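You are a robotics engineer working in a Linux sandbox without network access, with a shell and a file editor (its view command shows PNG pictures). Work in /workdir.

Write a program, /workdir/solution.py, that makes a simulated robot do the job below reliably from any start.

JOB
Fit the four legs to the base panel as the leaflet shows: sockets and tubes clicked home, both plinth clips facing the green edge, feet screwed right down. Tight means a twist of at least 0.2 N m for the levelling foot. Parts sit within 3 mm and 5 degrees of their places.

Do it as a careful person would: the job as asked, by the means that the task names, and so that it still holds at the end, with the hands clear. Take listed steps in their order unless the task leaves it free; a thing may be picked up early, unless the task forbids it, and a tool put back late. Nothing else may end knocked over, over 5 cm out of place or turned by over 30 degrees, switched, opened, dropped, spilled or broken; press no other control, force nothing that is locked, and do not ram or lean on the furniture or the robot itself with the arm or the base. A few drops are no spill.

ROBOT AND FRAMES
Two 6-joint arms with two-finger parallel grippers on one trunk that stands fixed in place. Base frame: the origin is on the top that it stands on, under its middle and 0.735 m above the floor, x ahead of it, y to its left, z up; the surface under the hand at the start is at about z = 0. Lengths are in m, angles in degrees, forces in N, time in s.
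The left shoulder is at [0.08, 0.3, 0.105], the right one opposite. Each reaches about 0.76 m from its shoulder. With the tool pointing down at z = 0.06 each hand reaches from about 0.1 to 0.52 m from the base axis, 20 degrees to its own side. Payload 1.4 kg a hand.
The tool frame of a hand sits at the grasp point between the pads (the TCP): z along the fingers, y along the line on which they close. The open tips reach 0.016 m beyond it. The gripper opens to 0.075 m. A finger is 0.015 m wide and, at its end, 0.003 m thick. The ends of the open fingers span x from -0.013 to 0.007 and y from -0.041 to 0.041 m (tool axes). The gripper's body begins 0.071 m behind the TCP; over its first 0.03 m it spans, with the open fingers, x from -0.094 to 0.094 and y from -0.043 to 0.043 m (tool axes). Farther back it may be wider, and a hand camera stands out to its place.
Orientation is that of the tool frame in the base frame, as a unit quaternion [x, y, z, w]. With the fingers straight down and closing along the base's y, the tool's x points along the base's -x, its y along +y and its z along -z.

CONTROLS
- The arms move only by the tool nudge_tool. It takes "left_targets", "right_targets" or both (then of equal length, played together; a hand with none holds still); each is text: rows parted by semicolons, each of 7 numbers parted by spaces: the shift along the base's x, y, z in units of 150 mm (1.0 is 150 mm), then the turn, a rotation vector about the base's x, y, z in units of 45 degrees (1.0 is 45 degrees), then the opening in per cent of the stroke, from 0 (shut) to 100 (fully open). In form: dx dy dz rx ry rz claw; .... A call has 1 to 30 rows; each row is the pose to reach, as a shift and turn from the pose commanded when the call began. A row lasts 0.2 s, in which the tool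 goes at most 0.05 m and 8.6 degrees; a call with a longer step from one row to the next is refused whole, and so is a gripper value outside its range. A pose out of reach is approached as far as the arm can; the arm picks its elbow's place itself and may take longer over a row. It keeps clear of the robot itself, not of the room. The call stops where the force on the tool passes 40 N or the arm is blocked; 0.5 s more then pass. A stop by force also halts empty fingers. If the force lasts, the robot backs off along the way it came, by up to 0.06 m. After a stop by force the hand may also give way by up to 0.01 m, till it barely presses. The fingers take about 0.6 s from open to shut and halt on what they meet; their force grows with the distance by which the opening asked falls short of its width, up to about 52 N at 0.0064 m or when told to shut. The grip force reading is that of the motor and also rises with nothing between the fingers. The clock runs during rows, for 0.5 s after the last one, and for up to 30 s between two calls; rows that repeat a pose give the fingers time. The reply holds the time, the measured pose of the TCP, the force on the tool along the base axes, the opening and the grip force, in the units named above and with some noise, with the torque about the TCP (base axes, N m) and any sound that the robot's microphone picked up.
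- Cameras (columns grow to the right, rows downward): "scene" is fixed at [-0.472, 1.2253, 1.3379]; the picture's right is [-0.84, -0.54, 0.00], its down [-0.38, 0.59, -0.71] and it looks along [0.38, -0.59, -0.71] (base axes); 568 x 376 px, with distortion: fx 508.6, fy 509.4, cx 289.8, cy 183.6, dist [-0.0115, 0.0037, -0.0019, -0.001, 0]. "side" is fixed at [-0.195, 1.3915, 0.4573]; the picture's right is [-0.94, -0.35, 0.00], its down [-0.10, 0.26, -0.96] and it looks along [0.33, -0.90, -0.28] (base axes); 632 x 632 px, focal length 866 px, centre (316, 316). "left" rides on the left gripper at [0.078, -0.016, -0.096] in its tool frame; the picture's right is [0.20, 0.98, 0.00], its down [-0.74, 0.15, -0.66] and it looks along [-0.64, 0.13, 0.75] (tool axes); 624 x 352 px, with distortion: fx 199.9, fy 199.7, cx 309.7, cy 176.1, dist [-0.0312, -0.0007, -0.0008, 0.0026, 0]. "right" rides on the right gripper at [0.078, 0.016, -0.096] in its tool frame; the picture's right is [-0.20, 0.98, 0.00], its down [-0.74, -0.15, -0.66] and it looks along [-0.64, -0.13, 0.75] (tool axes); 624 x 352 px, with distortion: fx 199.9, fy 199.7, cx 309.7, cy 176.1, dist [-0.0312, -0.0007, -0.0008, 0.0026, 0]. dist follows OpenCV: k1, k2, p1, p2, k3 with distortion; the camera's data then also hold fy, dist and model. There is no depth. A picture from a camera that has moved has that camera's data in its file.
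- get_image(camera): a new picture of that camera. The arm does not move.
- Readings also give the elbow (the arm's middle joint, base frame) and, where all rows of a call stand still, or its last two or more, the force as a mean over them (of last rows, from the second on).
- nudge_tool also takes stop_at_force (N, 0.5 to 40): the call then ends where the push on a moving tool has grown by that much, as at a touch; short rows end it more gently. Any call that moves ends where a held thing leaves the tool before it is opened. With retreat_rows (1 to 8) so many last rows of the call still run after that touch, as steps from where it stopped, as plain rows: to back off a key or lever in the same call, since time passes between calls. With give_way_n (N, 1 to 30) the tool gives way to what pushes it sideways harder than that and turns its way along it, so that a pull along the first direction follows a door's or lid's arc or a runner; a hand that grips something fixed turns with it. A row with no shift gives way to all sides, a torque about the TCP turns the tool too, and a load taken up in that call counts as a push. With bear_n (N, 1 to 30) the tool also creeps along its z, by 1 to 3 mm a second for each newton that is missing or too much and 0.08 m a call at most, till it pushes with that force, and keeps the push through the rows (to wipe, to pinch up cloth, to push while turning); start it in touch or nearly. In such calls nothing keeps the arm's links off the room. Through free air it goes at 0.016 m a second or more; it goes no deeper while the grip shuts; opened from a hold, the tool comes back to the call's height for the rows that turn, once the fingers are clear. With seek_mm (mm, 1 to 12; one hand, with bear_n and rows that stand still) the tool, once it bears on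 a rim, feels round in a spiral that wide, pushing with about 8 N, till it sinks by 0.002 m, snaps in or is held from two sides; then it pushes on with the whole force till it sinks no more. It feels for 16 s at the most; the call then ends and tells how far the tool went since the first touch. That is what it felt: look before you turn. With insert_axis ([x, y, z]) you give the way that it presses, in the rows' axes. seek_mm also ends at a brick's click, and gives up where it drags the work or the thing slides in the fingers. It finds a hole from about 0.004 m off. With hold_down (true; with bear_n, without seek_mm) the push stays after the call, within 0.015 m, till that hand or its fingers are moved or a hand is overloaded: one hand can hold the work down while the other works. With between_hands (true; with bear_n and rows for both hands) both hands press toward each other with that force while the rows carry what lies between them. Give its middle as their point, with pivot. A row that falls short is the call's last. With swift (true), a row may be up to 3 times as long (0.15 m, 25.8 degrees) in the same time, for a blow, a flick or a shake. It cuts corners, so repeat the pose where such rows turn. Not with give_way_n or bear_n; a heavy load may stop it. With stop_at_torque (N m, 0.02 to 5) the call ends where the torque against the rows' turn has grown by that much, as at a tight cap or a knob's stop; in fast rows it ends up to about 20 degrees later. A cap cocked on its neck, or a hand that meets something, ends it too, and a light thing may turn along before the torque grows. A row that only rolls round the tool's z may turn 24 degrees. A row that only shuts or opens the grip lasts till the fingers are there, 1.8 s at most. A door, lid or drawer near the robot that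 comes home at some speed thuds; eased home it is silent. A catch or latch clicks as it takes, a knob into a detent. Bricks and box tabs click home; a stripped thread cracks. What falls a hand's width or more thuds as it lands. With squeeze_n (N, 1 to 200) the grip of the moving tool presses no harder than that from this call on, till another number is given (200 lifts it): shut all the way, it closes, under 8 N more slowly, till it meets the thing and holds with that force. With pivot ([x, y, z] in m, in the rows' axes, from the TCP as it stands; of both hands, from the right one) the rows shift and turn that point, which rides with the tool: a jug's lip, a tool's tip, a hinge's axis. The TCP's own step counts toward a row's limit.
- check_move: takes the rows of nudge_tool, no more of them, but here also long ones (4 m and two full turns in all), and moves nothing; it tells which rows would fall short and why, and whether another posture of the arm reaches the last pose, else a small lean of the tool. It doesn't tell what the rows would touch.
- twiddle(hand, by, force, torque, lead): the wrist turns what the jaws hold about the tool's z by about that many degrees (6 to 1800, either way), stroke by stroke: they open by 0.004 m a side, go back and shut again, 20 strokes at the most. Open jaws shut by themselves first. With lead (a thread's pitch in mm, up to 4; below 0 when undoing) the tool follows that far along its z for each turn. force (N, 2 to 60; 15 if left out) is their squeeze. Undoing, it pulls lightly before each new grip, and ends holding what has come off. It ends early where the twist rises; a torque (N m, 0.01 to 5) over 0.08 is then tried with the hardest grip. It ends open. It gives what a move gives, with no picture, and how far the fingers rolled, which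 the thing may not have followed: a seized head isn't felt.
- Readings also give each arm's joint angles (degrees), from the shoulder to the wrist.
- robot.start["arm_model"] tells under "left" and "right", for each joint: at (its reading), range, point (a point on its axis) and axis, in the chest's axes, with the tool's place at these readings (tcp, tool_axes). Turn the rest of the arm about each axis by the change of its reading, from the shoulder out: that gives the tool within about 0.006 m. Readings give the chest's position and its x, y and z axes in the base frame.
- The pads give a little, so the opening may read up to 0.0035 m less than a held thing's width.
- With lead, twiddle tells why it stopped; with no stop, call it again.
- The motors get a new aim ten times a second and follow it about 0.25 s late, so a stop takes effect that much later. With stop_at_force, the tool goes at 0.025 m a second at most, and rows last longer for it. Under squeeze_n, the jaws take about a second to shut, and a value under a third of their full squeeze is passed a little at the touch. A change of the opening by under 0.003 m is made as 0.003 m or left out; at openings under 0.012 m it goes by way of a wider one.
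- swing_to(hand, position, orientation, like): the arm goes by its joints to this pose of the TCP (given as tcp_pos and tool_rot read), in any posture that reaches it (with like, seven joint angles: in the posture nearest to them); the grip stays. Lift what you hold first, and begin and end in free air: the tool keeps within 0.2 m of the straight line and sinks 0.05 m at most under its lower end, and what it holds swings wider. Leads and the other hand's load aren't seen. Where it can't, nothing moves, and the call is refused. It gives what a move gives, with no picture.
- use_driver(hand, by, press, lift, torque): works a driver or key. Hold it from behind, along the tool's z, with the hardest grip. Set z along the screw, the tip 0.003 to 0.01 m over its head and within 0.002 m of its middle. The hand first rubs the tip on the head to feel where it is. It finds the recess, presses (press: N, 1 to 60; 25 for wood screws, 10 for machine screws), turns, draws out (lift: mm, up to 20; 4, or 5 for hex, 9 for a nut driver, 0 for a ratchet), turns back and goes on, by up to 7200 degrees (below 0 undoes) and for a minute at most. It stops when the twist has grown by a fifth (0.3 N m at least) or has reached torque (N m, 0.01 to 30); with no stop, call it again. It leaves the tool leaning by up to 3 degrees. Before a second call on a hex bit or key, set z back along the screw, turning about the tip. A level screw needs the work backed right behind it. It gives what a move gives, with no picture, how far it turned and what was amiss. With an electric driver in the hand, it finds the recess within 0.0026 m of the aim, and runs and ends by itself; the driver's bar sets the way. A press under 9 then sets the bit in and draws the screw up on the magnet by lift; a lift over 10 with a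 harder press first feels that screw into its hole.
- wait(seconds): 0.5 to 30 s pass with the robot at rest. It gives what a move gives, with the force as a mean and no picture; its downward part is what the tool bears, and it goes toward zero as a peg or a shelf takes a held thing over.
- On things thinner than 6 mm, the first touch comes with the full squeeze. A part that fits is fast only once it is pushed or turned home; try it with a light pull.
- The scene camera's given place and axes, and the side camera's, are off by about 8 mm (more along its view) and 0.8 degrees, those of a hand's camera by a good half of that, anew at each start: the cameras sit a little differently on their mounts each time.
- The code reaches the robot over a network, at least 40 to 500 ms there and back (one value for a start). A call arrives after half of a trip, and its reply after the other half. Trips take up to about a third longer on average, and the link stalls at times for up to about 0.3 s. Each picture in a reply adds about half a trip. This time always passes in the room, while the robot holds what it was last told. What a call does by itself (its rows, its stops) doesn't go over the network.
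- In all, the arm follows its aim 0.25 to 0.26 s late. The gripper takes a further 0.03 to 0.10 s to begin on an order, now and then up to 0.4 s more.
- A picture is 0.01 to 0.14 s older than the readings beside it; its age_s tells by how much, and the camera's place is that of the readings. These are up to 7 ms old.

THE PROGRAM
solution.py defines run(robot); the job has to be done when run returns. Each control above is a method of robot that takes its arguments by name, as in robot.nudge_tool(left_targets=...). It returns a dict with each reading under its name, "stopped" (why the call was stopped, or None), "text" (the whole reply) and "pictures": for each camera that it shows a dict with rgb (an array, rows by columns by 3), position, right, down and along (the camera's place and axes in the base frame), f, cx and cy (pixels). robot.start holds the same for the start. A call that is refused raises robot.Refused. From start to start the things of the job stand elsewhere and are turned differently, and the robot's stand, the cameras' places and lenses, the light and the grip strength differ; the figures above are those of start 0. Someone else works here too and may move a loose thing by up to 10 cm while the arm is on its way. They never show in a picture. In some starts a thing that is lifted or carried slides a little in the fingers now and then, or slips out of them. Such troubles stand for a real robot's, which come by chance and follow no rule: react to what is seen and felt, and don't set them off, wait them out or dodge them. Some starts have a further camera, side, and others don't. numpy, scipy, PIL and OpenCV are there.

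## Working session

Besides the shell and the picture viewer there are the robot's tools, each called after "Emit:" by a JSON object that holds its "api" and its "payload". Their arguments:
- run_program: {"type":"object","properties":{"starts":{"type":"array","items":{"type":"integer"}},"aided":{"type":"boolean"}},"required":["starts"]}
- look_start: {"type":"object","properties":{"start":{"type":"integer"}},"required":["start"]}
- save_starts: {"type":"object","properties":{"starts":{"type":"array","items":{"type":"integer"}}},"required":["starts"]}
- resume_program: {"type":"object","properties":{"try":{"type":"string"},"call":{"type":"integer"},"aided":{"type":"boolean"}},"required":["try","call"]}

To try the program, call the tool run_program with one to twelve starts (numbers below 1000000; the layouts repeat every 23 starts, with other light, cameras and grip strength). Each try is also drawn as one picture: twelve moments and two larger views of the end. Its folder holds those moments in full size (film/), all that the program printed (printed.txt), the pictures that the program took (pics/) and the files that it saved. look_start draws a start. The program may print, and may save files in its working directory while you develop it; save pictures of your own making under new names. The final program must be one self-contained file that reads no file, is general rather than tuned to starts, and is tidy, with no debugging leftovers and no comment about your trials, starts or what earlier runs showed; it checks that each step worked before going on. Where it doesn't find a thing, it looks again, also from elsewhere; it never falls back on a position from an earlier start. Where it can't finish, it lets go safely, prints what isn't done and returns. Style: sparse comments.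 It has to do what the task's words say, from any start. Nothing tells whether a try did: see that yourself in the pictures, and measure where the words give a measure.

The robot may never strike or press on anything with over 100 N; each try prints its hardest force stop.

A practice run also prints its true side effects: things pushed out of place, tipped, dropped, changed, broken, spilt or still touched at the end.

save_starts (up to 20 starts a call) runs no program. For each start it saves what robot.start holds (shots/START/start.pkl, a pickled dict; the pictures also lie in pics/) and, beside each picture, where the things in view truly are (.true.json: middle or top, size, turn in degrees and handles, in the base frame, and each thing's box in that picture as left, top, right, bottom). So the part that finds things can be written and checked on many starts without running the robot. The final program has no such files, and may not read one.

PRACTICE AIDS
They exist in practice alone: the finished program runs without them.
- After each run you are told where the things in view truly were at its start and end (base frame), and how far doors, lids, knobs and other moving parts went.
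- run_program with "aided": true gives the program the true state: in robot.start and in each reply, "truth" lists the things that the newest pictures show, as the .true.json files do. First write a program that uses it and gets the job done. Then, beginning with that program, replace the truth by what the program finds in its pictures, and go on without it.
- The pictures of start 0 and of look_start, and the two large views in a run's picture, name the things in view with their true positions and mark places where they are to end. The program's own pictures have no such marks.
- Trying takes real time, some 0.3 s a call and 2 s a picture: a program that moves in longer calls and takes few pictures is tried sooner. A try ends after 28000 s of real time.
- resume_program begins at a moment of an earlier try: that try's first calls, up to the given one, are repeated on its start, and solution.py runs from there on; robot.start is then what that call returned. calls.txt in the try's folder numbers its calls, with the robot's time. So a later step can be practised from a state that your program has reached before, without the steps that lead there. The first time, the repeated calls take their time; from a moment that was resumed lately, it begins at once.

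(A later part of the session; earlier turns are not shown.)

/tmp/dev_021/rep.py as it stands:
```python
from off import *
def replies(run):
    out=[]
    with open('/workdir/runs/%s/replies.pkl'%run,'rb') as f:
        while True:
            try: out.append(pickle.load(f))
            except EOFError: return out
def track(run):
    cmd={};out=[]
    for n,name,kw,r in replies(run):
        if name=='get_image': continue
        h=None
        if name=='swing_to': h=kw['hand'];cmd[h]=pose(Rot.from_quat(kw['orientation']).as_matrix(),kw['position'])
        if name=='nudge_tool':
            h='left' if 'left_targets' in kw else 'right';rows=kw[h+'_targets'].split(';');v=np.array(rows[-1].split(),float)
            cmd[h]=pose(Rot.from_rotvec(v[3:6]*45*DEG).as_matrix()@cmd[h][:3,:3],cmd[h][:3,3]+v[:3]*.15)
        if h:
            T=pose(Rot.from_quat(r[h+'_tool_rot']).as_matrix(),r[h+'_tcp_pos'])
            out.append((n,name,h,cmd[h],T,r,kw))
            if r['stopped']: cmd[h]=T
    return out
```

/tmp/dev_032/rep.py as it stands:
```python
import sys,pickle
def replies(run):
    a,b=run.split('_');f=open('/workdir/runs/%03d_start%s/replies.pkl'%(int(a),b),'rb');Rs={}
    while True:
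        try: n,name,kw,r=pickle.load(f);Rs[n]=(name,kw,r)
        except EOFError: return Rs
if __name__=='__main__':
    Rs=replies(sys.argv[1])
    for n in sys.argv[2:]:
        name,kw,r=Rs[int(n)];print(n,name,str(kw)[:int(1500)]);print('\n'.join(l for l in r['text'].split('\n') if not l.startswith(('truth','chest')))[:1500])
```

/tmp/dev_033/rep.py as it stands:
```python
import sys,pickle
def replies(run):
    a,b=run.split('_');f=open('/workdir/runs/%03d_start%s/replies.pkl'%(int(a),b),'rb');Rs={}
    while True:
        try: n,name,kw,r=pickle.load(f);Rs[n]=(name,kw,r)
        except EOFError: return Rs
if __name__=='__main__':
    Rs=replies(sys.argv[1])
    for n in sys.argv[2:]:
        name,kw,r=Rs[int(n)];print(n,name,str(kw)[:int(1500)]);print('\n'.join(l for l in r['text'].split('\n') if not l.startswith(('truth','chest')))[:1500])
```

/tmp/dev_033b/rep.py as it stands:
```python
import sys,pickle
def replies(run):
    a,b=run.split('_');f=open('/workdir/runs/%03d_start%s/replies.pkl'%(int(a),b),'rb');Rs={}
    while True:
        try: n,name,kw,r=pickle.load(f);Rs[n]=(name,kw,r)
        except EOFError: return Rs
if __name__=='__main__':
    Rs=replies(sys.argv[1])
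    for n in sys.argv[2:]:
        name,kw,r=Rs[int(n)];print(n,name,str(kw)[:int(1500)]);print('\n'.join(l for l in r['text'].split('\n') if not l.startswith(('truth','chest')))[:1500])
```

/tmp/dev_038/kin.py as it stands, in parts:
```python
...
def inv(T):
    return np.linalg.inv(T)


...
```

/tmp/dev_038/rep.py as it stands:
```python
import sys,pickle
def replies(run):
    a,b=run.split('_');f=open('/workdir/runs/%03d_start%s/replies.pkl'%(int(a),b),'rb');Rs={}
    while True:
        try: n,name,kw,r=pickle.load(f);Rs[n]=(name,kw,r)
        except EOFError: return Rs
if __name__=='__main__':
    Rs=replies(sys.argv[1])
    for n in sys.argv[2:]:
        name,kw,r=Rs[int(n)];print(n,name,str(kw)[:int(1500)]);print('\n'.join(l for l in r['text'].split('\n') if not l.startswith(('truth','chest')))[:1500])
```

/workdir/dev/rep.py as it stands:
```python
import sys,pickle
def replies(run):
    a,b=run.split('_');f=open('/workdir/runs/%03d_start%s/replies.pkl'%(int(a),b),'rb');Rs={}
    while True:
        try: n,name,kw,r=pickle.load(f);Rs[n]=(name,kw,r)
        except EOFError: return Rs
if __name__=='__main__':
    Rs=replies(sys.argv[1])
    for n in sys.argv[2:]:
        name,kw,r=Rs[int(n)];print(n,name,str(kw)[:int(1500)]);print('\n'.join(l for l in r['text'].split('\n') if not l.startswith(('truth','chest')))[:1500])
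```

Emit:
{"api": "run_program", "payload": {"starts": [139,140,141,142,143,144,145,146,147,148,149,150]}}

```text
start 139: the program ran to its end; ended at 2141 s after 1360 calls; force stops 0; side effects: none; picture: runs/038_start139/film.png
truly, at the start (base frame, m): plinth clip middle [0.394, 0.508, 0.009], turned 115.0 degrees; plinth clip middle [0.574, -0.153, 0.009], turned 131.0 degrees; leg socket middle [0.153, 0.336, 0.022], turned -83.0 degrees; leg tube middle [0.151, 0.47, 0.017], turned -66.0 degrees; levelling foot middle [0.481, 0.347, 0.021], turned -159.0 degrees; leg socket middle [0.086, 0.061, 0.022], turned 82.0 degrees; leg tube middle [0.168, -0.192, 0.017], turned -10.0 degrees; levelling foot middle [0.407, -0.252, 0.021], turned -100.0 degrees; leg socket middle [0.391, 0.391, 0.028], turned -90.0 degrees; leg tube middle [0.302, 0.499, 0.017], turned -66.0 degrees; levelling foot middle [0.619, 0.436, 0.021], turned 129.0 degrees; leg socket middle [0.282, -0.132, 0.022], turned 89.0 degrees; leg tube middle [0.395, -0.138, 0.017], turned -151.0 degrees; levelling foot middle [0.568, -0.238, 0.021], turned -97.0 degrees; face plate middle [0.44, -0.375, 0.022], turned -90.0 degrees; plate rest middle [0.36, -0.375, 0.009], turned -90.0 degrees
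truly, at the end (base frame, m): plinth clip middle [0.268, 0.08, 0.059], turned -90.0 degrees; plinth clip middle [0.268, 0.25, 0.059], turned -89.0 degrees; leg socket middle [0.274, 0.25, 0.028], turned -140.0 degrees; leg tube middle [0.455, 0.251, 0.077], turned 48.0 degrees; levelling foot middle [0.274, 0.25, 0.122], turned -88.0 degrees; leg socket middle [0.455, 0.08, 0.028], turned 139.0 degrees; leg tube middle [0.275, 0.08, 0.077], turned -174.0 degrees; levelling foot middle [0.455, 0.08, 0.122], turned -138.0 degrees; leg socket middle [0.455, 0.25, 0.028], turned -173.0 degrees; leg tube middle [0.274, 0.25, 0.077], turned 128.0 degrees; levelling foot middle [0.455, 0.251, 0.122], turned 91.0 degrees; leg socket middle [0.275, 0.08, 0.028], turned 110.0 degrees; leg tube middle [0.455, 0.08, 0.077], turned 46.0 degrees; levelling foot middle [0.275, 0.08, 0.122], turned 28.0 degrees; grid yoke middle [0.235, -0.375, 0.022], turned -90.0 degrees; grid yoke middle [0.313, -0.375, 0.022], turned -90.0 degrees
Tightened the front right foot with 0.32 N m.
Tightened the front left foot with 0.41 N m.
Tightened the back right foot with 0.38 N m.
Tightened the back left foot with 0.33 N m.
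All four legs are fitted.

start 140: the program ran to its end; ended at 2963 s after 1537 calls; force stops 0; side effects: none; picture: runs/038_start140/film.png
truly, at the start (base frame, m): plinth clip middle [0.411, 0.32, 0.009], turned 180.0 degrees; plinth clip middle [0.451, -0.159, 0.009], turned -134.0 degrees; leg socket middle [0.101, 0.655, 0.022], turned -150.0 degrees; leg tube middle [0.247, 0.506, 0.017], turned -81.0 degrees; levelling foot middle [0.417, 0.542, 0.021], turned -34.0 degrees; leg socket middle [0.227, -0.071, 0.028], turned -99.0 degrees; leg tube middle [0.084, -0.113, 0.017], turned 32.0 degrees; levelling foot middle [0.492, -0.282, 0.021], turned 171.0 degrees; leg socket middle [0.344, 0.352, 0.022], turned -75.0 degrees; leg tube middle [0.329, 0.525, 0.017], turned -46.0 degrees; levelling foot middle [0.537, 0.547, 0.021], turned 10.0 degrees; leg socket middle [0.377, -0.078, 0.022], turned 95.0 degrees; leg tube middle [0.173, -0.238, 0.017], turned 44.0 degrees; levelling foot middle [0.334, -0.218, 0.021], turned 31.0 degrees; face plate middle [0.39, -0.425, 0.022], turned -90.0 degrees; socket block middle [0.242, 0.307, 0.009], turned -84.0 degrees
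truly, at the end (base frame, m): plinth clip middle [0.217, 0.2, 0.059], turned -91.0 degrees; plinth clip middle [0.218, 0.031, 0.059], turned -91.0 degrees; leg socket middle [0.405, 0.201, 0.028], turned 49.0 degrees; leg tube middle [0.405, 0.2, 0.077], turned -3.0 degrees; levelling foot middle [0.405, 0.2, 0.122], turned -125.0 degrees; leg socket middle [0.405, 0.031, 0.028], turned -148.0 degrees; leg tube middle [0.405, 0.031, 0.077], turned -142.0 degrees; levelling foot middle [0.405, 0.031, 0.122], turned -178.0 degrees; leg socket middle [0.224, 0.2, 0.028], turned -158.0 degrees; leg tube middle [0.224, 0.03, 0.077], turned 63.0 degrees; levelling foot middle [0.224, 0.2, 0.122], turned -4.0 degrees; leg socket middle [0.224, 0.03, 0.028], turned 149.0 degrees; leg tube middle [0.224, 0.2, 0.077], turned -39.0 degrees; levelling foot middle [0.224, 0.03, 0.122], turned 127.0 degrees; grid yoke middle [0.185, -0.425, 0.022], turned -90.0 degrees; long green tile middle [0.09, 0.704, 0.009], turned 0.0 degrees
Setback: the socket slipped out
Setback: the socket slipped out
Tightened the front right foot with 0.35 N m.
Tightened the front left foot with 0.35 N m.
Setback: the foot has moved
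Tightened the back right foot with 0.43 N m.
Tightened the back left foot with 0.39 N m.
All four legs are fitted.

start 141: the program ran to its end; ended at 2284 s after 1288 calls; force stops 0; side effects: none; picture: runs/038_start141/film.png
truly, at the start (base frame, m): plinth clip middle [0.389, 0.453, 0.009], turned -23.0 degrees; plinth clip middle [0.529, -0.314, 0.009], turned 160.0 degrees; leg socket middle [0.141, 0.195, 0.022], turned 0.0 degrees; leg tube middle [0.218, 0.447, 0.017], turned -133.0 degrees; levelling foot middle [0.556, 0.361, 0.021], turned -87.0 degrees; leg socket middle [0.128, -0.126, 0.022], turned -27.0 degrees; leg tube middle [0.23, -0.34, 0.017], turned -93.0 degrees; levelling foot middle [0.459, -0.194, 0.021], turned 78.0 degrees; leg socket middle [0.412, 0.276, 0.028], turned -94.0 degrees; leg tube middle [0.352, 0.367, 0.017], turned 3.0 degrees; levelling foot middle [0.665, 0.381, 0.021], turned 33.0 degrees; leg socket middle [0.334, -0.21, 0.022], turned -101.0 degrees; leg tube middle [0.418, -0.301, 0.017], turned -92.0 degrees; levelling foot middle [0.542, -0.217, 0.021], turned 96.0 degrees; square cream tile middle [0.249, 0.654, 0.009], turned 0.0 degrees; long green tile middle [0.14, 0.654, 0.009], turned 0.0 degrees
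truly, at the end (base frame, m): plinth clip middle [0.268, 0.15, 0.059], turned -90.0 degrees; plinth clip middle [0.268, -0.02, 0.059], turned -90.0 degrees; leg socket middle [0.275, 0.151, 0.028], turned -31.0 degrees; leg tube middle [0.274, 0.151, 0.077], turned -177.0 degrees; levelling foot middle [0.274, 0.151, 0.122], turned -71.0 degrees; leg socket middle [0.274, -0.019, 0.028], turned 97.0 degrees; leg tube middle [0.274, -0.019, 0.077], turned -180.0 degrees; levelling foot middle [0.274, -0.019, 0.122], turned 178.0 degrees; leg socket middle [0.455, 0.15, 0.028], turned 165.0 degrees; leg tube middle [0.455, 0.15, 0.077], turned 6.0 degrees; levelling foot middle [0.455, 0.15, 0.122], turned -12.0 degrees; leg socket middle [0.454, -0.02, 0.028], turned 158.0 degrees; leg tube middle [0.455, -0.02, 0.077], turned -178.0 degrees; levelling foot middle [0.455, -0.02, 0.122], turned 91.0 degrees; long green tile middle [0.14, 0.654, 0.009], turned 0.0 degrees; grid yoke middle [0.235, -0.475, 0.022], turned -90.0 degrees
Setback: the right arm stopped in row 7 (right hand): the arm was blocked; the commanded pose is now the measured one
Tightened the front right foot with 0.36 N m.
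Tightened the front left foot with 0.42 N m.
Tightened the back right foot with 0.34 N m.
Tightened the back left foot with 0.39 N m.
All four legs are fitted.

start 142: the program ran to its end; ended at 2027 s after 1250 calls; force stops 0; side effects: none; picture: runs/038_start142/film.png
truly, at the start (base frame, m): plinth clip middle [0.602, 0.44, 0.009], turned 82.0 degrees; plinth clip middle [0.458, -0.167, 0.009], turned 20.0 degrees; leg socket middle [0.227, 0.351, 0.022], turned -28.0 degrees; leg tube middle [0.244, 0.535, 0.017], turned -169.0 degrees; levelling foot middle [0.579, 0.569, 0.021], turned 139.0 degrees; leg socket middle [0.104, 0.011, 0.022], turned 102.0 degrees; leg tube middle [0.19, -0.174, 0.017], turned 129.0 degrees; levelling foot middle [0.449, -0.06, 0.021], turned -143.0 degrees; leg socket middle [0.376, 0.373, 0.028], turned -82.0 degrees; leg tube middle [0.371, 0.444, 0.017], turned 180.0 degrees; levelling foot middle [0.39, 0.54, 0.021], turned -23.0 degrees; leg socket middle [0.346, -0.107, 0.022], turned 19.0 degrees; leg tube middle [0.355, -0.224, 0.017], turned 118.0 degrees; levelling foot middle [0.569, -0.12, 0.021], turned -31.0 degrees; face plate middle [0.44, -0.375, 0.022], turned -90.0 degrees; plate rest middle [0.36, -0.375, 0.009], turned -90.0 degrees
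truly, at the end (base frame, m): plinth clip middle [0.267, 0.251, 0.059], turned -91.0 degrees; plinth clip middle [0.267, 0.08, 0.059], turned -90.0 degrees; leg socket middle [0.455, 0.251, 0.028], turned 154.0 degrees; leg tube middle [0.455, 0.251, 0.077], turned -25.0 degrees; levelling foot middle [0.274, 0.251, 0.122], turned 160.0 degrees; leg socket middle [0.454, 0.081, 0.028], turned 82.0 degrees; leg tube middle [0.274, 0.081, 0.077], turned -160.0 degrees; levelling foot middle [0.454, 0.081, 0.122], turned -141.0 degrees; leg socket middle [0.274, 0.251, 0.028], turned -101.0 degrees; leg tube middle [0.274, 0.251, 0.077], turned 110.0 degrees; levelling foot middle [0.455, 0.251, 0.122], turned -137.0 degrees; leg socket middle [0.274, 0.081, 0.028], turned -14.0 degrees; leg tube middle [0.454, 0.081, 0.077], turned 155.0 degrees; levelling foot middle [0.274, 0.081, 0.122], turned 46.0 degrees; grid yoke middle [0.235, -0.375, 0.022], turned -90.0 degrees; long green tile middle [0.14, 0.754, 0.009], turned 0.0 degrees
Tightened the front right foot with 0.38 N m.
Tightened the front left foot with 0.34 N m.
Tightened the back right foot with 0.32 N m.
Setback: the foot has moved
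Tightened the back left foot with 0.39 N m.
All four legs are fitted.

start 143: the program ran to its end; ended at 2125 s after 1271 calls; force stops 0; side effects: none; picture: runs/038_start143/film.png
truly, at the start (base frame, m): plinth clip middle [0.444, 0.475, 0.009], turned 90.0 degrees; plinth clip middle [0.569, -0.129, 0.009], turned -6.0 degrees; leg socket middle [0.175, 0.428, 0.022], turned -154.0 degrees; leg tube middle [0.303, 0.468, 0.017], turned -30.0 degrees; levelling foot middle [0.511, 0.61, 0.021], turned 72.0 degrees; leg socket middle [0.192, -0.043, 0.028], turned -94.0 degrees; leg tube middle [0.245, -0.13, 0.017], turned -42.0 degrees; levelling foot middle [0.116, -0.149, 0.021], turned -15.0 degrees; leg socket middle [0.441, 0.373, 0.022], turned 116.0 degrees; leg tube middle [0.364, 0.595, 0.017], turned -58.0 degrees; levelling foot middle [0.235, 0.568, 0.021], turned 2.0 degrees; leg socket middle [0.284, -0.049, 0.028], turned -94.0 degrees; leg tube middle [0.413, -0.188, 0.017], turned 157.0 degrees; levelling foot middle [0.43, -0.083, 0.021], turned 147.0 degrees; face plate middle [0.44, -0.375, 0.022], turned -90.0 degrees; plate rest middle [0.36, -0.375, 0.009], turned -90.0 degrees
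truly, at the end (base frame, m): plinth clip middle [0.268, 0.251, 0.059], turned -90.0 degrees; plinth clip middle [0.268, 0.081, 0.059], turned -90.0 degrees; leg socket middle [0.455, 0.25, 0.028], turned 49.0 degrees; leg tube middle [0.275, 0.251, 0.077], turned 132.0 degrees; levelling foot middle [0.275, 0.251, 0.122], turned 96.0 degrees; leg socket middle [0.275, 0.251, 0.028], turned -31.0 degrees; leg tube middle [0.274, 0.081, 0.077], turned -49.0 degrees; levelling foot middle [0.454, 0.08, 0.122], turned 91.0 degrees; leg socket middle [0.454, 0.08, 0.028], turned 62.0 degrees; leg tube middle [0.455, 0.25, 0.077], turned 34.0 degrees; levelling foot middle [0.274, 0.081, 0.122], turned -44.0 degrees; leg socket middle [0.274, 0.081, 0.028], turned -80.0 degrees; leg tube middle [0.454, 0.08, 0.077], turned 126.0 degrees; levelling foot middle [0.455, 0.25, 0.122], turned 177.0 degrees; grid yoke middle [0.235, -0.375, 0.022], turned -90.0 degrees; long green tile middle [0.14, 0.754, 0.009], turned 0.0 degrees
Setback: the right arm stopped in row 6 (right hand): the arm was blocked; the commanded pose is now the measured one
Tightened the front right foot with 0.42 N m.
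Tightened the front left foot with 0.38 N m.
Tightened the back right foot with 0.36 N m.
Tightened the back left foot with 0.38 N m.
All four legs are fitted.

start 144: the program ran to its end; ended at 3376 s after 2035 calls; force stops 0; side effects: none; picture: runs/038_start144/film.png
truly, at the start (base frame, m): plinth clip middle [0.476, 0.587, 0.009], turned 143.0 degrees; plinth clip middle [0.544, -0.154, 0.009], turned -67.0 degrees; leg socket middle [0.152, 0.328, 0.022], turned -82.0 degrees; leg tube middle [0.168, 0.534, 0.017], turned 82.0 degrees; levelling foot middle [0.449, 0.41, 0.021], turned 113.0 degrees; leg socket middle [0.154, -0.06, 0.022], turned 81.0 degrees; leg tube middle [0.246, -0.2, 0.017], turned 13.0 degrees; levelling foot middle [0.455, -0.066, 0.021], turned 68.0 degrees; leg socket middle [0.349, 0.377, 0.028], turned -91.0 degrees; leg tube middle [0.295, 0.565, 0.017], turned 139.0 degrees; levelling foot middle [0.595, 0.516, 0.021], turned 168.0 degrees; leg socket middle [0.317, -0.04, 0.028], turned -83.0 degrees; leg tube middle [0.361, -0.173, 0.017], turned 129.0 degrees; levelling foot middle [0.453, -0.245, 0.021], turned 177.0 degrees; face plate middle [0.44, -0.375, 0.022], turned -90.0 degrees; plate rest middle [0.36, -0.375, 0.009], turned -90.0 degrees
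truly, at the end (base frame, m): plinth clip middle [0.268, 0.25, 0.059], turned -91.0 degrees; plinth clip middle [0.267, 0.08, 0.059], turned -90.0 degrees; leg socket middle [0.275, 0.25, 0.028], turned -158.0 degrees; leg tube middle [0.275, 0.08, 0.077], turned -180.0 degrees; levelling foot middle [0.455, 0.25, 0.122], turned 67.0 degrees; leg socket middle [0.275, 0.08, 0.028], turned -20.0 degrees; leg tube middle [0.455, 0.08, 0.077], turned -155.0 degrees; levelling foot middle [0.275, 0.25, 0.122], turned 149.0 degrees; leg socket middle [0.455, 0.25, 0.028], turned -177.0 degrees; leg tube middle [0.455, 0.25, 0.077], turned -74.0 degrees; levelling foot middle [0.455, 0.08, 0.122], turned 122.0 degrees; leg socket middle [0.455, 0.08, 0.028], turned -91.0 degrees; leg tube middle [0.275, 0.25, 0.077], turned 111.0 degrees; levelling foot middle [0.275, 0.08, 0.122], turned -87.0 degrees; grid yoke middle [0.235, -0.375, 0.022], turned -90.0 degrees; long green tile middle [0.14, 0.754, 0.009], turned 0.0 degrees
Setback: the socket has moved
Setback: the left arm fell short
Setback: the left arm fell short
Setback: the socket has moved
Setback: the left arm stopped in row 23 (left hand): the held thing left the tool; the commanded pose is now the measured one
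Setback: the socket does not go in
Setback: the socket does not go in
Setback: the socket has moved
Setback: the right arm stopped in row 7 (right hand): the arm was blocked; the commanded pose is now the measured one
Setback: the left arm stopped in row 6 (left hand): the held thing left the tool; the commanded pose is now the measured one
Tightened the front right foot with 0.45 N m.
Tightened the front left foot with 0.40 N m.
Tightened the back right foot with 0.46 N m.
Tightened the back left foot with 0.34 N m.
All four legs are fitted.

start 145: the program ran to its end; ended at 2151 s after 1370 calls; force stops 0; side effects: none; picture: runs/038_start145/film.png
truly, at the start (base frame, m): plinth clip middle [0.444, 0.449, 0.009], turned -167.0 degrees; plinth clip middle [0.533, -0.313, 0.009], turned 99.0 degrees; leg socket middle [0.24, 0.253, 0.028], turned -83.0 degrees; leg tube middle [0.213, 0.376, 0.054], turned -62.0 degrees; levelling foot middle [0.415, 0.251, 0.021], turned -91.0 degrees; leg socket middle [0.183, -0.137, 0.022], turned -102.0 degrees; leg tube middle [0.284, -0.341, 0.017], turned 143.0 degrees; levelling foot middle [0.512, -0.155, 0.021], turned -135.0 degrees; leg socket middle [0.331, 0.264, 0.028], turned -83.0 degrees; leg tube middle [0.331, 0.461, 0.017], turned 150.0 degrees; levelling foot middle [0.131, 0.391, 0.021], turned 49.0 degrees; leg socket middle [0.334, -0.145, 0.028], turned -84.0 degrees; leg tube middle [0.26, -0.244, 0.017], turned -15.0 degrees; levelling foot middle [0.422, -0.207, 0.021], turned -84.0 degrees; socket block middle [0.285, 0.258, 0.009], turned -83.0 degrees; socket block middle [0.289, -0.149, 0.009], turned -84.0 degrees
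truly, at the end (base frame, m): plinth clip middle [0.268, 0.15, 0.059], turned -91.0 degrees; plinth clip middle [0.268, -0.02, 0.059], turned -92.0 degrees; leg socket middle [0.455, 0.149, 0.028], turned 129.0 degrees; leg tube middle [0.455, 0.149, 0.077], turned 142.0 degrees; levelling foot middle [0.275, 0.15, 0.122], turned -108.0 degrees; leg socket middle [0.455, -0.021, 0.028], turned 105.0 degrees; leg tube middle [0.455, -0.021, 0.077], turned 98.0 degrees; levelling foot middle [0.275, -0.02, 0.122], turned -69.0 degrees; leg socket middle [0.275, 0.15, 0.028], turned -105.0 degrees; leg tube middle [0.275, 0.15, 0.077], turned -163.0 degrees; levelling foot middle [0.455, 0.149, 0.122], turned 16.0 degrees; leg socket middle [0.275, -0.02, 0.028], turned -69.0 degrees; leg tube middle [0.275, -0.02, 0.077], turned 178.0 degrees; levelling foot middle [0.455, -0.02, 0.122], turned -65.0 degrees; long green tile middle [0.14, 0.654, 0.009], turned 0.0 degrees; grid yoke middle [0.235, -0.475, 0.022], turned -90.0 degrees
Setback: the tube has moved
Setback: the tube has moved
Tightened the front right foot with 0.46 N m.
Tightened the front left foot with 0.40 N m.
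Tightened the back right foot with 0.38 N m.
Tightened the back left foot with 0.40 N m.
All four legs are fitted.

start 146: the program ran to its end; ended at 2193 s after 1401 calls; force stops 0; side effects: none; picture: runs/038_start146/film.png
truly, at the start (base frame, m): plinth clip middle [0.507, 0.518, 0.009], turned -117.0 degrees; plinth clip middle [0.579, -0.142, 0.009], turned 76.0 degrees; leg socket middle [0.125, 0.391, 0.022], turned 81.0 degrees; leg tube middle [0.177, 0.568, 0.017], turned 103.0 degrees; levelling foot middle [0.46, 0.397, 0.021], turned 152.0 degrees; leg socket middle [0.205, -0.062, 0.028], turned -80.0 degrees; leg tube middle [0.234, -0.181, 0.054], turned -103.0 degrees; levelling foot middle [0.478, -0.246, 0.021], turned 71.0 degrees; leg socket middle [0.263, 0.356, 0.028], turned -104.0 degrees; leg tube middle [0.365, 0.459, 0.017], turned -90.0 degrees; levelling foot middle [0.413, 0.596, 0.021], turned -5.0 degrees; leg socket middle [0.295, -0.047, 0.028], turned -80.0 degrees; leg tube middle [0.379, -0.194, 0.017], turned -121.0 degrees; levelling foot middle [0.435, -0.054, 0.021], turned 131.0 degrees; face plate middle [0.44, -0.375, 0.022], turned -90.0 degrees; plate rest middle [0.36, -0.375, 0.009], turned -90.0 degrees
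truly, at the end (base frame, m): plinth clip middle [0.268, 0.25, 0.059], turned -91.0 degrees; plinth clip middle [0.268, 0.08, 0.059], turned -90.0 degrees; leg socket middle [0.275, 0.25, 0.028], turned 106.0 degrees; leg tube middle [0.274, 0.08, 0.077], turned -177.0 degrees; levelling foot middle [0.454, 0.08, 0.122], turned 47.0 degrees; leg socket middle [0.274, 0.08, 0.028], turned -57.0 degrees; leg tube middle [0.455, 0.25, 0.077], turned -90.0 degrees; levelling foot middle [0.274, 0.08, 0.122], turned 161.0 degrees; leg socket middle [0.455, 0.25, 0.028], turned 126.0 degrees; leg tube middle [0.275, 0.25, 0.077], turned -149.0 degrees; levelling foot middle [0.455, 0.25, 0.122], turned -130.0 degrees; leg socket middle [0.454, 0.08, 0.028], turned -127.0 degrees; leg tube middle [0.454, 0.08, 0.077], turned 61.0 degrees; levelling foot middle [0.274, 0.25, 0.122], turned -141.0 degrees; socket block middle [0.218, 0.367, 0.009], turned -104.0 degrees; grid yoke middle [0.235, -0.375, 0.022], turned -90.0 degrees
Setback: the right arm stopped in row 6 (right hand): the arm was blocked; the commanded pose is now the measured one
Tightened the front right foot with 0.42 N m.
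Tightened the front left foot with 0.35 N m.
Tightened the back right foot with 0.41 N m.
Tightened the back left foot with 0.46 N m.
All four legs are fitted.

start 147: the program ran to its end; ended at 2239 s after 1361 calls; force stops 0; side effects: none; picture: runs/038_start147/film.png
truly, at the start (base frame, m): plinth clip middle [0.365, 0.484, 0.009], turned 57.0 degrees; plinth clip middle [0.57, -0.322, 0.009], turned -165.0 degrees; leg socket middle [0.16, 0.07, 0.022], turned 24.0 degrees; leg tube middle [0.247, 0.384, 0.017], turned 3.0 degrees; levelling foot middle [0.469, 0.263, 0.021], turned -75.0 degrees; leg socket middle [0.323, -0.226, 0.022], turned -131.0 degrees; leg tube middle [0.143, -0.174, 0.017], turned -28.0 degrees; levelling foot middle [0.157, -0.064, 0.021], turned 171.0 degrees; leg socket middle [0.374, 0.265, 0.028], turned -93.0 degrees; leg tube middle [0.426, 0.391, 0.017], turned 29.0 degrees; levelling foot middle [0.622, 0.397, 0.021], turned -149.0 degrees; leg socket middle [0.414, -0.169, 0.028], turned -93.0 degrees; leg tube middle [0.408, -0.293, 0.017], turned 1.0 degrees; levelling foot middle [0.222, -0.344, 0.021], turned -11.0 degrees; socket block middle [0.328, 0.268, 0.009], turned -93.0 degrees; socket block middle [0.368, -0.166, 0.009], turned -93.0 degrees
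truly, at the end (base frame, m): plinth clip middle [0.268, -0.019, 0.059], turned -91.0 degrees; plinth clip middle [0.268, 0.15, 0.059], turned -91.0 degrees; leg socket middle [0.275, 0.151, 0.028], turned 54.0 degrees; leg tube middle [0.275, 0.151, 0.077], turned 3.0 degrees; levelling foot middle [0.274, -0.019, 0.122], turned -98.0 degrees; leg socket middle [0.274, -0.019, 0.028], turned -113.0 degrees; leg tube middle [0.455, -0.02, 0.077], turned 37.0 degrees; levelling foot middle [0.275, 0.151, 0.122], turned -97.0 degrees; leg socket middle [0.455, 0.15, 0.028], turned -179.0 degrees; leg tube middle [0.455, 0.15, 0.077], turned -178.0 degrees; levelling foot middle [0.455, 0.15, 0.122], turned 133.0 degrees; leg socket middle [0.454, -0.02, 0.028], turned 137.0 degrees; leg tube middle [0.274, -0.019, 0.077], turned 59.0 degrees; levelling foot middle [0.455, -0.02, 0.122], turned -21.0 degrees; long green tile middle [0.14, 0.654, 0.009], turned 0.0 degrees; grid yoke middle [0.235, -0.475, 0.022], turned -90.0 degrees
Setback: the right arm stopped in row 6 (right hand): the arm was blocked; the commanded pose is now the measured one
Setback: the tube has moved
Setback: the right arm stopped in row 12 (right hand): the arm was blocked; the commanded pose is now the measured one
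Tightened the front right foot with 0.43 N m.
Tightened the front left foot with 0.46 N m.
Tightened the back right foot with 0.41 N m.
Tightened the back left foot with 0.42 N m.
All four legs are fitted.

start 148: the program ran to its end; ended at 2704 s after 1338 calls; force stops 0; side effects: none; picture: runs/038_start148/film.png
truly, at the start (base frame, m): plinth clip middle [0.416, 0.396, 0.009], turned -113.0 degrees; plinth clip middle [0.533, -0.158, 0.009], turned -71.0 degrees; leg socket middle [0.136, 0.39, 0.022], turned 161.0 degrees; leg tube middle [0.168, 0.544, 0.017], turned 117.0 degrees; levelling foot middle [0.589, 0.509, 0.021], turned -45.0 degrees; leg socket middle [0.113, 0.034, 0.022], turned 33.0 degrees; leg tube middle [0.19, -0.126, 0.017], turned -64.0 degrees; levelling foot middle [0.624, -0.2, 0.021], turned 62.0 degrees; leg socket middle [0.284, 0.372, 0.028], turned -92.0 degrees; leg tube middle [0.396, 0.515, 0.017], turned -76.0 degrees; levelling foot middle [0.277, 0.547, 0.021], turned 158.0 degrees; leg socket middle [0.419, -0.057, 0.028], turned -108.0 degrees; leg tube middle [0.319, -0.167, 0.017], turned -137.0 degrees; levelling foot middle [0.416, -0.226, 0.021], turned 63.0 degrees; face plate middle [0.44, -0.375, 0.022], turned -90.0 degrees; plate rest middle [0.36, -0.375, 0.009], turned -90.0 degrees
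truly, at the end (base frame, m): plinth clip middle [0.268, 0.251, 0.059], turned -90.0 degrees; plinth clip middle [0.268, 0.081, 0.059], turned -91.0 degrees; leg socket middle [0.274, 0.081, 0.028], turned 3.0 degrees; leg tube middle [0.455, 0.251, 0.077], turned -5.0 degrees; levelling foot middle [0.455, 0.251, 0.122], turned -133.0 degrees; leg socket middle [0.275, 0.251, 0.028], turned 47.0 degrees; leg tube middle [0.455, 0.08, 0.077], turned 99.0 degrees; levelling foot middle [0.455, 0.08, 0.122], turned 21.0 degrees; leg socket middle [0.455, 0.25, 0.028], turned 113.0 degrees; leg tube middle [0.275, 0.251, 0.077], turned 109.0 degrees; levelling foot middle [0.275, 0.251, 0.122], turned 152.0 degrees; leg socket middle [0.454, 0.08, 0.028], turned -104.0 degrees; leg tube middle [0.274, 0.081, 0.077], turned -54.0 degrees; levelling foot middle [0.274, 0.081, 0.122], turned 135.0 degrees; grid yoke middle [0.235, -0.375, 0.022], turned -90.0 degrees; socket block middle [0.238, 0.373, 0.009], turned -92.0 degrees
Setback: the right arm stopped in row 6 (right hand): the arm was blocked; the commanded pose is now the measured one
Setback: the right arm stopped in row 4 (right hand): the held thing left the tool; the commanded pose is now the measured one
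Tightened the front right foot with 0.38 N m.
Tightened the front left foot with 0.38 N m.
Tightened the back right foot with 0.29 N m.
Tightened the back left foot with 0.41 N m.
All four legs are fitted.

start 149: the program ran to its end; ended at 2839 s after 1355 calls; force stops 0; side effects: none; picture: runs/038_start149/film.png
truly, at the start (base frame, m): plinth clip middle [0.504, 0.463, 0.009], turned 147.0 degrees; plinth clip middle [0.517, -0.127, 0.009], turned 5.0 degrees; leg socket middle [0.18, 0.354, 0.022], turned 94.0 degrees; leg tube middle [0.251, 0.541, 0.017], turned 49.0 degrees; levelling foot middle [0.592, 0.573, 0.021], turned -6.0 degrees; leg socket middle [0.158, -0.006, 0.022], turned -135.0 degrees; leg tube middle [0.144, -0.114, 0.017], turned 27.0 degrees; levelling foot middle [0.607, -0.15, 0.021], turned -48.0 degrees; leg socket middle [0.315, 0.449, 0.022], turned 128.0 degrees; leg tube middle [0.368, 0.558, 0.017], turned 19.0 degrees; levelling foot middle [0.168, 0.474, 0.021], turned 97.0 degrees; leg socket middle [0.382, -0.034, 0.028], turned -94.0 degrees; leg tube middle [0.29, -0.161, 0.017], turned -158.0 degrees; levelling foot middle [0.433, -0.173, 0.021], turned 51.0 degrees; face plate middle [0.44, -0.375, 0.022], turned -90.0 degrees; plate rest middle [0.36, -0.375, 0.009], turned -90.0 degrees
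truly, at the end (base frame, m): plinth clip middle [0.268, 0.25, 0.059], turned -91.0 degrees; plinth clip middle [0.267, 0.08, 0.059], turned -90.0 degrees; leg socket middle [0.275, 0.08, 0.028], turned -103.0 degrees; leg tube middle [0.455, 0.25, 0.077], turned 2.0 degrees; levelling foot middle [0.455, 0.25, 0.122], turned -48.0 degrees; leg socket middle [0.455, 0.25, 0.028], turned -157.0 degrees; leg tube middle [0.275, 0.08, 0.077], turned -166.0 degrees; levelling foot middle [0.275, 0.08, 0.122], turned 27.0 degrees; leg socket middle [0.455, 0.08, 0.028], turned -93.0 degrees; leg tube middle [0.274, 0.25, 0.077], turned 117.0 degrees; levelling foot middle [0.455, 0.08, 0.122], turned -27.0 degrees; leg socket middle [0.275, 0.25, 0.028], turned -110.0 degrees; leg tube middle [0.455, 0.08, 0.077], turned 93.0 degrees; levelling foot middle [0.274, 0.25, 0.122], turned 161.0 degrees; grid yoke middle [0.235, -0.375, 0.022], turned -90.0 degrees; long green tile middle [0.14, 0.754, 0.009], turned 0.0 degrees
Setback: the right arm stopped in row 6 (right hand): the arm was blocked; the commanded pose is now the measured one
Tightened the front right foot with 0.34 N m.
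Tightened the front left foot with 0.35 N m.
Tightened the back right foot with 0.35 N m.
Tightened the back left foot with 0.34 N m.
All four legs are fitted.

start 150: the program ran to its end; ended at 2181 s after 1317 calls; force stops 0; side effects: none; picture: runs/038_start150/film.png
truly, at the start (base frame, m): plinth clip middle [0.539, 0.444, 0.009], turned 131.0 degrees; plinth clip middle [0.573, -0.125, 0.009], turned -12.0 degrees; leg socket middle [0.314, 0.476, 0.022], turned -175.0 degrees; leg tube middle [0.192, 0.454, 0.017], turned 51.0 degrees; levelling foot middle [0.65, 0.546, 0.021], turned 65.0 degrees; leg socket middle [0.168, -0.061, 0.028], turned -91.0 degrees; leg tube middle [0.09, -0.108, 0.017], turned 158.0 degrees; levelling foot middle [0.238, -0.161, 0.021], turned -171.0 degrees; leg socket middle [0.425, 0.374, 0.028], turned -127.0 degrees; leg tube middle [0.304, 0.595, 0.017], turned -171.0 degrees; levelling foot middle [0.475, 0.57, 0.021], turned -22.0 degrees; leg socket middle [0.395, -0.042, 0.022], turned -160.0 degrees; leg tube middle [0.387, -0.166, 0.017], turned 113.0 degrees; levelling foot middle [0.493, -0.233, 0.021], turned -49.0 degrees; face plate middle [0.44, -0.375, 0.022], turned -90.0 degrees; plate rest middle [0.36, -0.375, 0.009], turned -90.0 degrees
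truly, at the end (base frame, m): plinth clip middle [0.268, 0.25, 0.059], turned -90.0 degrees; plinth clip middle [0.268, 0.08, 0.059], turned -90.0 degrees; leg socket middle [0.454, 0.08, 0.028], turned 107.0 degrees; leg tube middle [0.274, 0.08, 0.077], turned -166.0 degrees; levelling foot middle [0.454, 0.08, 0.122], turned -19.0 degrees; leg socket middle [0.274, 0.25, 0.028], turned -42.0 degrees; leg tube middle [0.274, 0.25, 0.077], turned 149.0 degrees; levelling foot middle [0.455, 0.25, 0.122], turned -134.0 degrees; leg socket middle [0.455, 0.25, 0.028], turned 134.0 degrees; leg tube middle [0.454, 0.08, 0.077], turned 154.0 degrees; levelling foot middle [0.274, 0.25, 0.122], turned -5.0 degrees; leg socket middle [0.274, 0.08, 0.028], turned -137.0 degrees; leg tube middle [0.455, 0.25, 0.077], turned 18.0 degrees; levelling foot middle [0.274, 0.08, 0.122], turned 50.0 degrees; grid yoke middle [0.235, -0.375, 0.022], turned -90.0 degrees; long green tile middle [0.14, 0.754, 0.009], turned 0.0 degrees
Tightened the front right foot with 0.41 N m.
Tightened the front left foot with 0.35 N m.
Tightened the back right foot with 0.37 N m.
Tightened the back left foot with 0.42 N m.
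All four legs are fitted.
```

```bash
cd /workdir/runs; for s in 141 143 144 146 147 148 149; do echo == $s; grep -B6 -A4 "TROUBLE.*blocked" 038_start$s/notes.txt | grep -v "fits\|align\|truth\|said" | cut -c1-170; done
```

```text
== 141
406 #262 sunk [-0.0 -0.2 24.8 -2.1 0.1] [0.37 0.02 0.88]
408 #263 tried [0.1 0.7 19.8 -0.8 0.2] [1.3 0.5 0.9]
410 #264 push 3 [0.1 1.8 1.6 -0.5 -0.2] [0.6 0.5 2.4] 0.033
412 #265 push 12 [0.9 2.7 -1.4 -0.7 -0.6] [-0.4 -0.2 11.4] 0.033
414 #266 push 17 [1.4 3.5 -3.7 -1.0 -0.8] [-1.0 -0.2 16.7] 0.033
417 #267 TROUBLE the right arm stopped in row 7 (right hand): the arm was blocked; the commanded pose is now the measured one
426 #275 left True [-0.045 0.148 0.378 0.044 0.089] -100.5
426 #275 checkpoint 
== 143
371 #267 sunk [0.6 1.0 23.2 -0.0 -0.6] [-1.1 -3.0 0.5]
373 #268 tried [0.1 1.2 5.4 -0.2 -1.1] [1.7 3.7 -0.2]
374 #269 push 3 [0.156 0.401 -0.899 0.375 -0.286] [-0.0 2.3 4.7] 0.0331
377 #270 push 12 [1.1 0.7 -4.7 -0.2 -0.3] [-0.0 0.2 11.8] 0.0331
379 #271 push 17 [2.2 0.4 -6.4 -0.5 -0.4] [-0.6 -0.4 14.8] 0.0331
381 #272 TROUBLE the right arm stopped in row 6 (right hand): the arm was blocked; the commanded pose is now the measured one
390 #280 left True [-0.135 0.209 0.001 0.488 -0.166] -20.23
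390 #280 checkpoint 
== 144
1389 #976 hover [-1.8 0.4 32.8 -0.3 -0.7]
1392 #978 sunk [-1.0 0.8 25.7 -1.0 -1.1] [-1.7 -0.4 0.4]
1394 #979 tried [-1.0 -0.3 22.2 0.2 -0.3] [0.46 0.07 0.63]
1396 #980 push 3 [-0.1 0.6 3.8 0.3 -0.3] [1.6 2.2 1.6] 0.033
1400 #981 push 12 [2.2 1.8 -3.6 -0.4 -0.8] [0.2 0.2 11.4] 0.033
1402 #982 TROUBLE the right arm stopped in row 7 (right hand): the arm was blocked; the commanded pose is now the measured one
1412 #990 left True [-0.248 -0.199 -0.27 0.023 0.261] -110.3
1412 #990 checkpoint 
== 146
376 #286 sunk [0.6 0.3 26.1 0.8 -0.5] [-0.07 -0.18 0.57]
378 #287 tried [-0.2 0.2 10.4 0.6 -0.8] [2.1 3.5 0.6]
380 #288 push 3 [0.195 -0.563 -0.869 0.321 -0.653] [1.2 2.4 3.6] 0.033
382 #289 push 12 [1.5 -1.1 -5.3 -0.1 -0.4] [0.4 1.3 11.4] 0.033
384 #290 push 17 [2.5 -1.1 -6.9 -0.2 -0.3] [0.8 1.8 16.1] 0.033
386 #291 TROUBLE the right arm stopped in row 6 (right hand): the arm was blocked; the commanded pose is now the measured one
395 #300 travel right [53.0 52.8 35.2 68.3 -18.9 -33.3] 2
== 147
369 #260 tried [-1.0 1.4 16.5 0.1 -0.2] [0.9 1.6 0.3]
370 #261 push 3 [0.3 0.2 2.1 -0.3 0.3] [1.2 0.5 1.8] 0.033
373 #262 push 12 [1.0 1.0 -1.1 -0.4 -0.1] [0.2 0.9 13.0] 0.033
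375 #263 push 17 [2.3 1.6 -2.7 -0.7 -0.4] [0.3 0.3 17.0] 0.033
376 #264 push 22 [4.0 3.8 -5.1 -1.0 -0.7] [0.1 -0.4 21.6] 0.033
379 #265 TROUBLE the right arm stopped in row 6 (right hand): the arm was blocked; the commanded pose is now the measured one
387 #273 left True [0.0 -0.2 2.2 0.0 0.1] 159.7
387 #273 reach right tube [0.449 -0.023 0.078] tilt 30
--
530 #366 hover [-0.7 -1.1 35.4 1.1 -0.5]
533 #368 sunk [-0.3 -0.5 24.7 0.5 -1.2] [-0.82 -0.76 0.91]
534 #369 tried [-0.3 -0.5 19.4 0.5 -0.8] [1.5 1.4 0.8]
536 #370 push 3 [0.0 -0.2 4.2 0.8 -0.3] [1.2 1.6 1.6] 0.0326
540 #371 TROUBLE the right arm stopped in row 12 (right hand): the arm was blocked; the commanded pose is now the measured one
548 #379 left True [-0.435 -0.678 -0.773 0.455 0.342] -109.8
548 #379 reach left tube [0.45 0.146 0.075] tilt 15
== 148
491 #276 sunk [0.1 0.3 22.8 0.6 -0.6] [-0.8 -1.4 0.2]
493 #277 tried [0.3 1.3 12.5 0.5 -0.9] [1.8 2.4 0.0]
495 #278 push 3 [0.683 0.335 -0.675 0.109 -0.122] [0.3 2.2 4.4] 0.0326
498 #279 push 12 [2.9 0.1 -5.0 -0.6 -0.2] [-0.4 0.1 11.0] 0.0326
500 #280 push 17 [3.9 0.1 -7.4 -0.9 -0.3] [-0.2 -0.2 14.5] 0.0326
503 #281 TROUBLE the right arm stopped in row 6 (right hand): the arm was blocked; the commanded pose is now the measured one
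513 #289 left True [-0.062 0.012 -0.042 0.292 0.164] -10.36
513 #289 checkpoint 
== 149
466 #247 sunk [0.2 0.5 24.5 -0.3 -0.4] [-0.22 -0.97 0.65]
468 #248 tried [-2.0 2.0 5.2 0.2 -1.1] [1.9 4.1 0.2]
471 #249 push 3 [-2.3 1.2 -0.9 0.5 -0.7] [0.4 2.6 4.7] 0.033
474 #250 push 12 [-1.1 0.6 -4.8 0.2 -0.2] [0.8 2.0 12.2] 0.033
476 #251 push 17 [0.1 0.7 -7.3 -0.3 -0.2] [-0.5 -1.2 14.0] 0.033
478 #252 TROUBLE the right arm stopped in row 6 (right hand): the arm was blocked; the commanded pose is now the measured one
488 #259 left True [-0.6 0.1 1.6 0.8 -0.1] -20.58
488 #259 reach left tube [0.451 0.073 0.078] tilt 30
```

```bash
cd /workdir/dev; cat > t73.py <<'E'
import numpy as np,sys
from rep import replies
from scipy.spatial.transform import Rotation as Rot
np.set_printoptions(linewidth=220,suppress=True,precision=3)
for s in range(139,151):
    Rs=replies('38_%d'%s);cmd={}
    prev=None
    for n in sorted(Rs):
        name,kw,r=Rs[n]
        if name=='swing_to': cmd[kw['hand']]=(np.array(kw['position']),Rot.from_quat(kw['orientation']))
        if name=='nudge_tool':
            h='left' if 'left_targets' in kw else 'right'
            rows=np.array([[float(v) for v in x.split()] for x in kw[h+'_targets'].split(';')])
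            if h in cmd:
                p0,R0=cmd[h]
                cmd[h]=(p0+rows[-1,:3]*.15,Rot.from_rotvec(rows[-1,3:6]*45,degrees=True)*R0)
                if 'bear_n' in kw:
                    m=np.array((prev if r['stopped'] else r)[h+'_tcp_pos']);M=Rot.from_quat((prev if r['stopped'] else r)[h+'_tool_rot'])
                    f=np.array(r.get(h+'_mean force',r[h+'_force']))
                    print(s,n,h[0],len(rows),'from %.3f'%np.linalg.norm(p0-np.array(prev[h+'_tcp_pos'])),'to %.3f'%np.linalg.norm(cmd[h][0]-m),'rot %.0f'%np.degrees((cmd[h][1]*M.inv()).magnitude()),'bear %.1f'%kw['bear_n'],'got %.1f'%(-f@kw['insert_axis']),f,'SNAP'*('snap' in r['text']),(r['stopped'] or '')[:17])
        if r.get('stopped'):
            for h in ('left','right'): cmd[h]=(np.array(r[h+'_tcp_pos']),Rot.from_quat(r[h+'_tool_rot']))
        if 'left_tcp_pos' in r: prev=r
E
OMP_NUM_THREADS=1 python3 t73.py
```

```text
139 292 r 6 from 0.107 to 0.134 rot 24 bear 17.8 got 18.3 [ 0.22  0.78 21.3 ] SNAP 
139 363 l 6 from 0.108 to 0.129 rot 30 bear 14.0 got 14.9 [ 1.88 -2.1  24.01]  
140 433 r 6 from 0.093 to 0.117 rot 25 bear 16.4 got 16.7 [ 0.84  0.76 20.42] SNAP 
140 605 r 6 from 0.097 to 0.122 rot 22 bear 18.5 got 18.2 [-0.86 -0.34 20.7 ] SNAP 
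141 267 r 7 from 0.110 to 0.143 rot 30 bear 14.2 got 14.8 [ 0.03  0.57 21.63] SNAP stopped in row 7 
141 337 l 6 from 0.104 to 0.124 rot 28 bear 18.0 got 18.9 [ 2.15 -1.21 24.75] SNAP 
142 258 l 5 from 0.107 to 0.128 rot 26 bear 20.3 got 19.8 [-0.09 -0.16 25.45] SNAP 
143 272 r 6 from 0.105 to 0.137 rot 25 bear 17.4 got 17.2 [-0.36  0.37 20.91] SNAP stopped in row 6 
144 982 r 7 from 0.103 to 0.146 rot 27 bear 11.7 got 12.9 [ 1.68  1.53 15.51] SNAP stopped in row 7 
144 1059 l 6 from 0.099 to 0.116 rot 26 bear 16.1 got 17.3 [ 3.23  0.55 23.88] SNAP 
145 316 r 6 from 0.098 to 0.123 rot 24 bear 18.1 got 18.4 [-0.17  0.71 21.43] SNAP 
146 291 r 6 from 0.103 to 0.134 rot 24 bear 17.5 got 15.8 [-0.53 -0.68 19.53]  stopped in row 6 
147 264 r 6 from 0.096 to 0.121 rot 24 bear 14.3 got 14.6 [ 0.07 -0.4  21.6 ]  
147 265 r 6 from 0.121 to 0.148 rot 30 bear 15.9 got 16.1 [ 0.52  0.43 25.4 ]  stopped in row 6 
147 290 r 5 from 0.111 to 0.125 rot 27 bear 19.2 got 19.5 [ 1.1   0.79 28.84] SNAP 
148 281 r 6 from 0.107 to 0.140 rot 26 bear 16.6 got 16.9 [ 0.57  0.83 20.66] SNAP stopped in row 6 
148 326 l 6 from 0.104 to 0.124 rot 29 bear 17.0 got 17.1 [ 0.93 -0.5  25.06]  
148 392 r 6 from 0.104 to 0.124 rot 26 bear 20.6 got 20.3 [ 0.7   0.29 25.41] SNAP 
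149 252 r 6 from 0.103 to 0.135 rot 25 bear 17.3 got 17.0 [ 0.05  0.16 20.49]  stopped in row 6 
```

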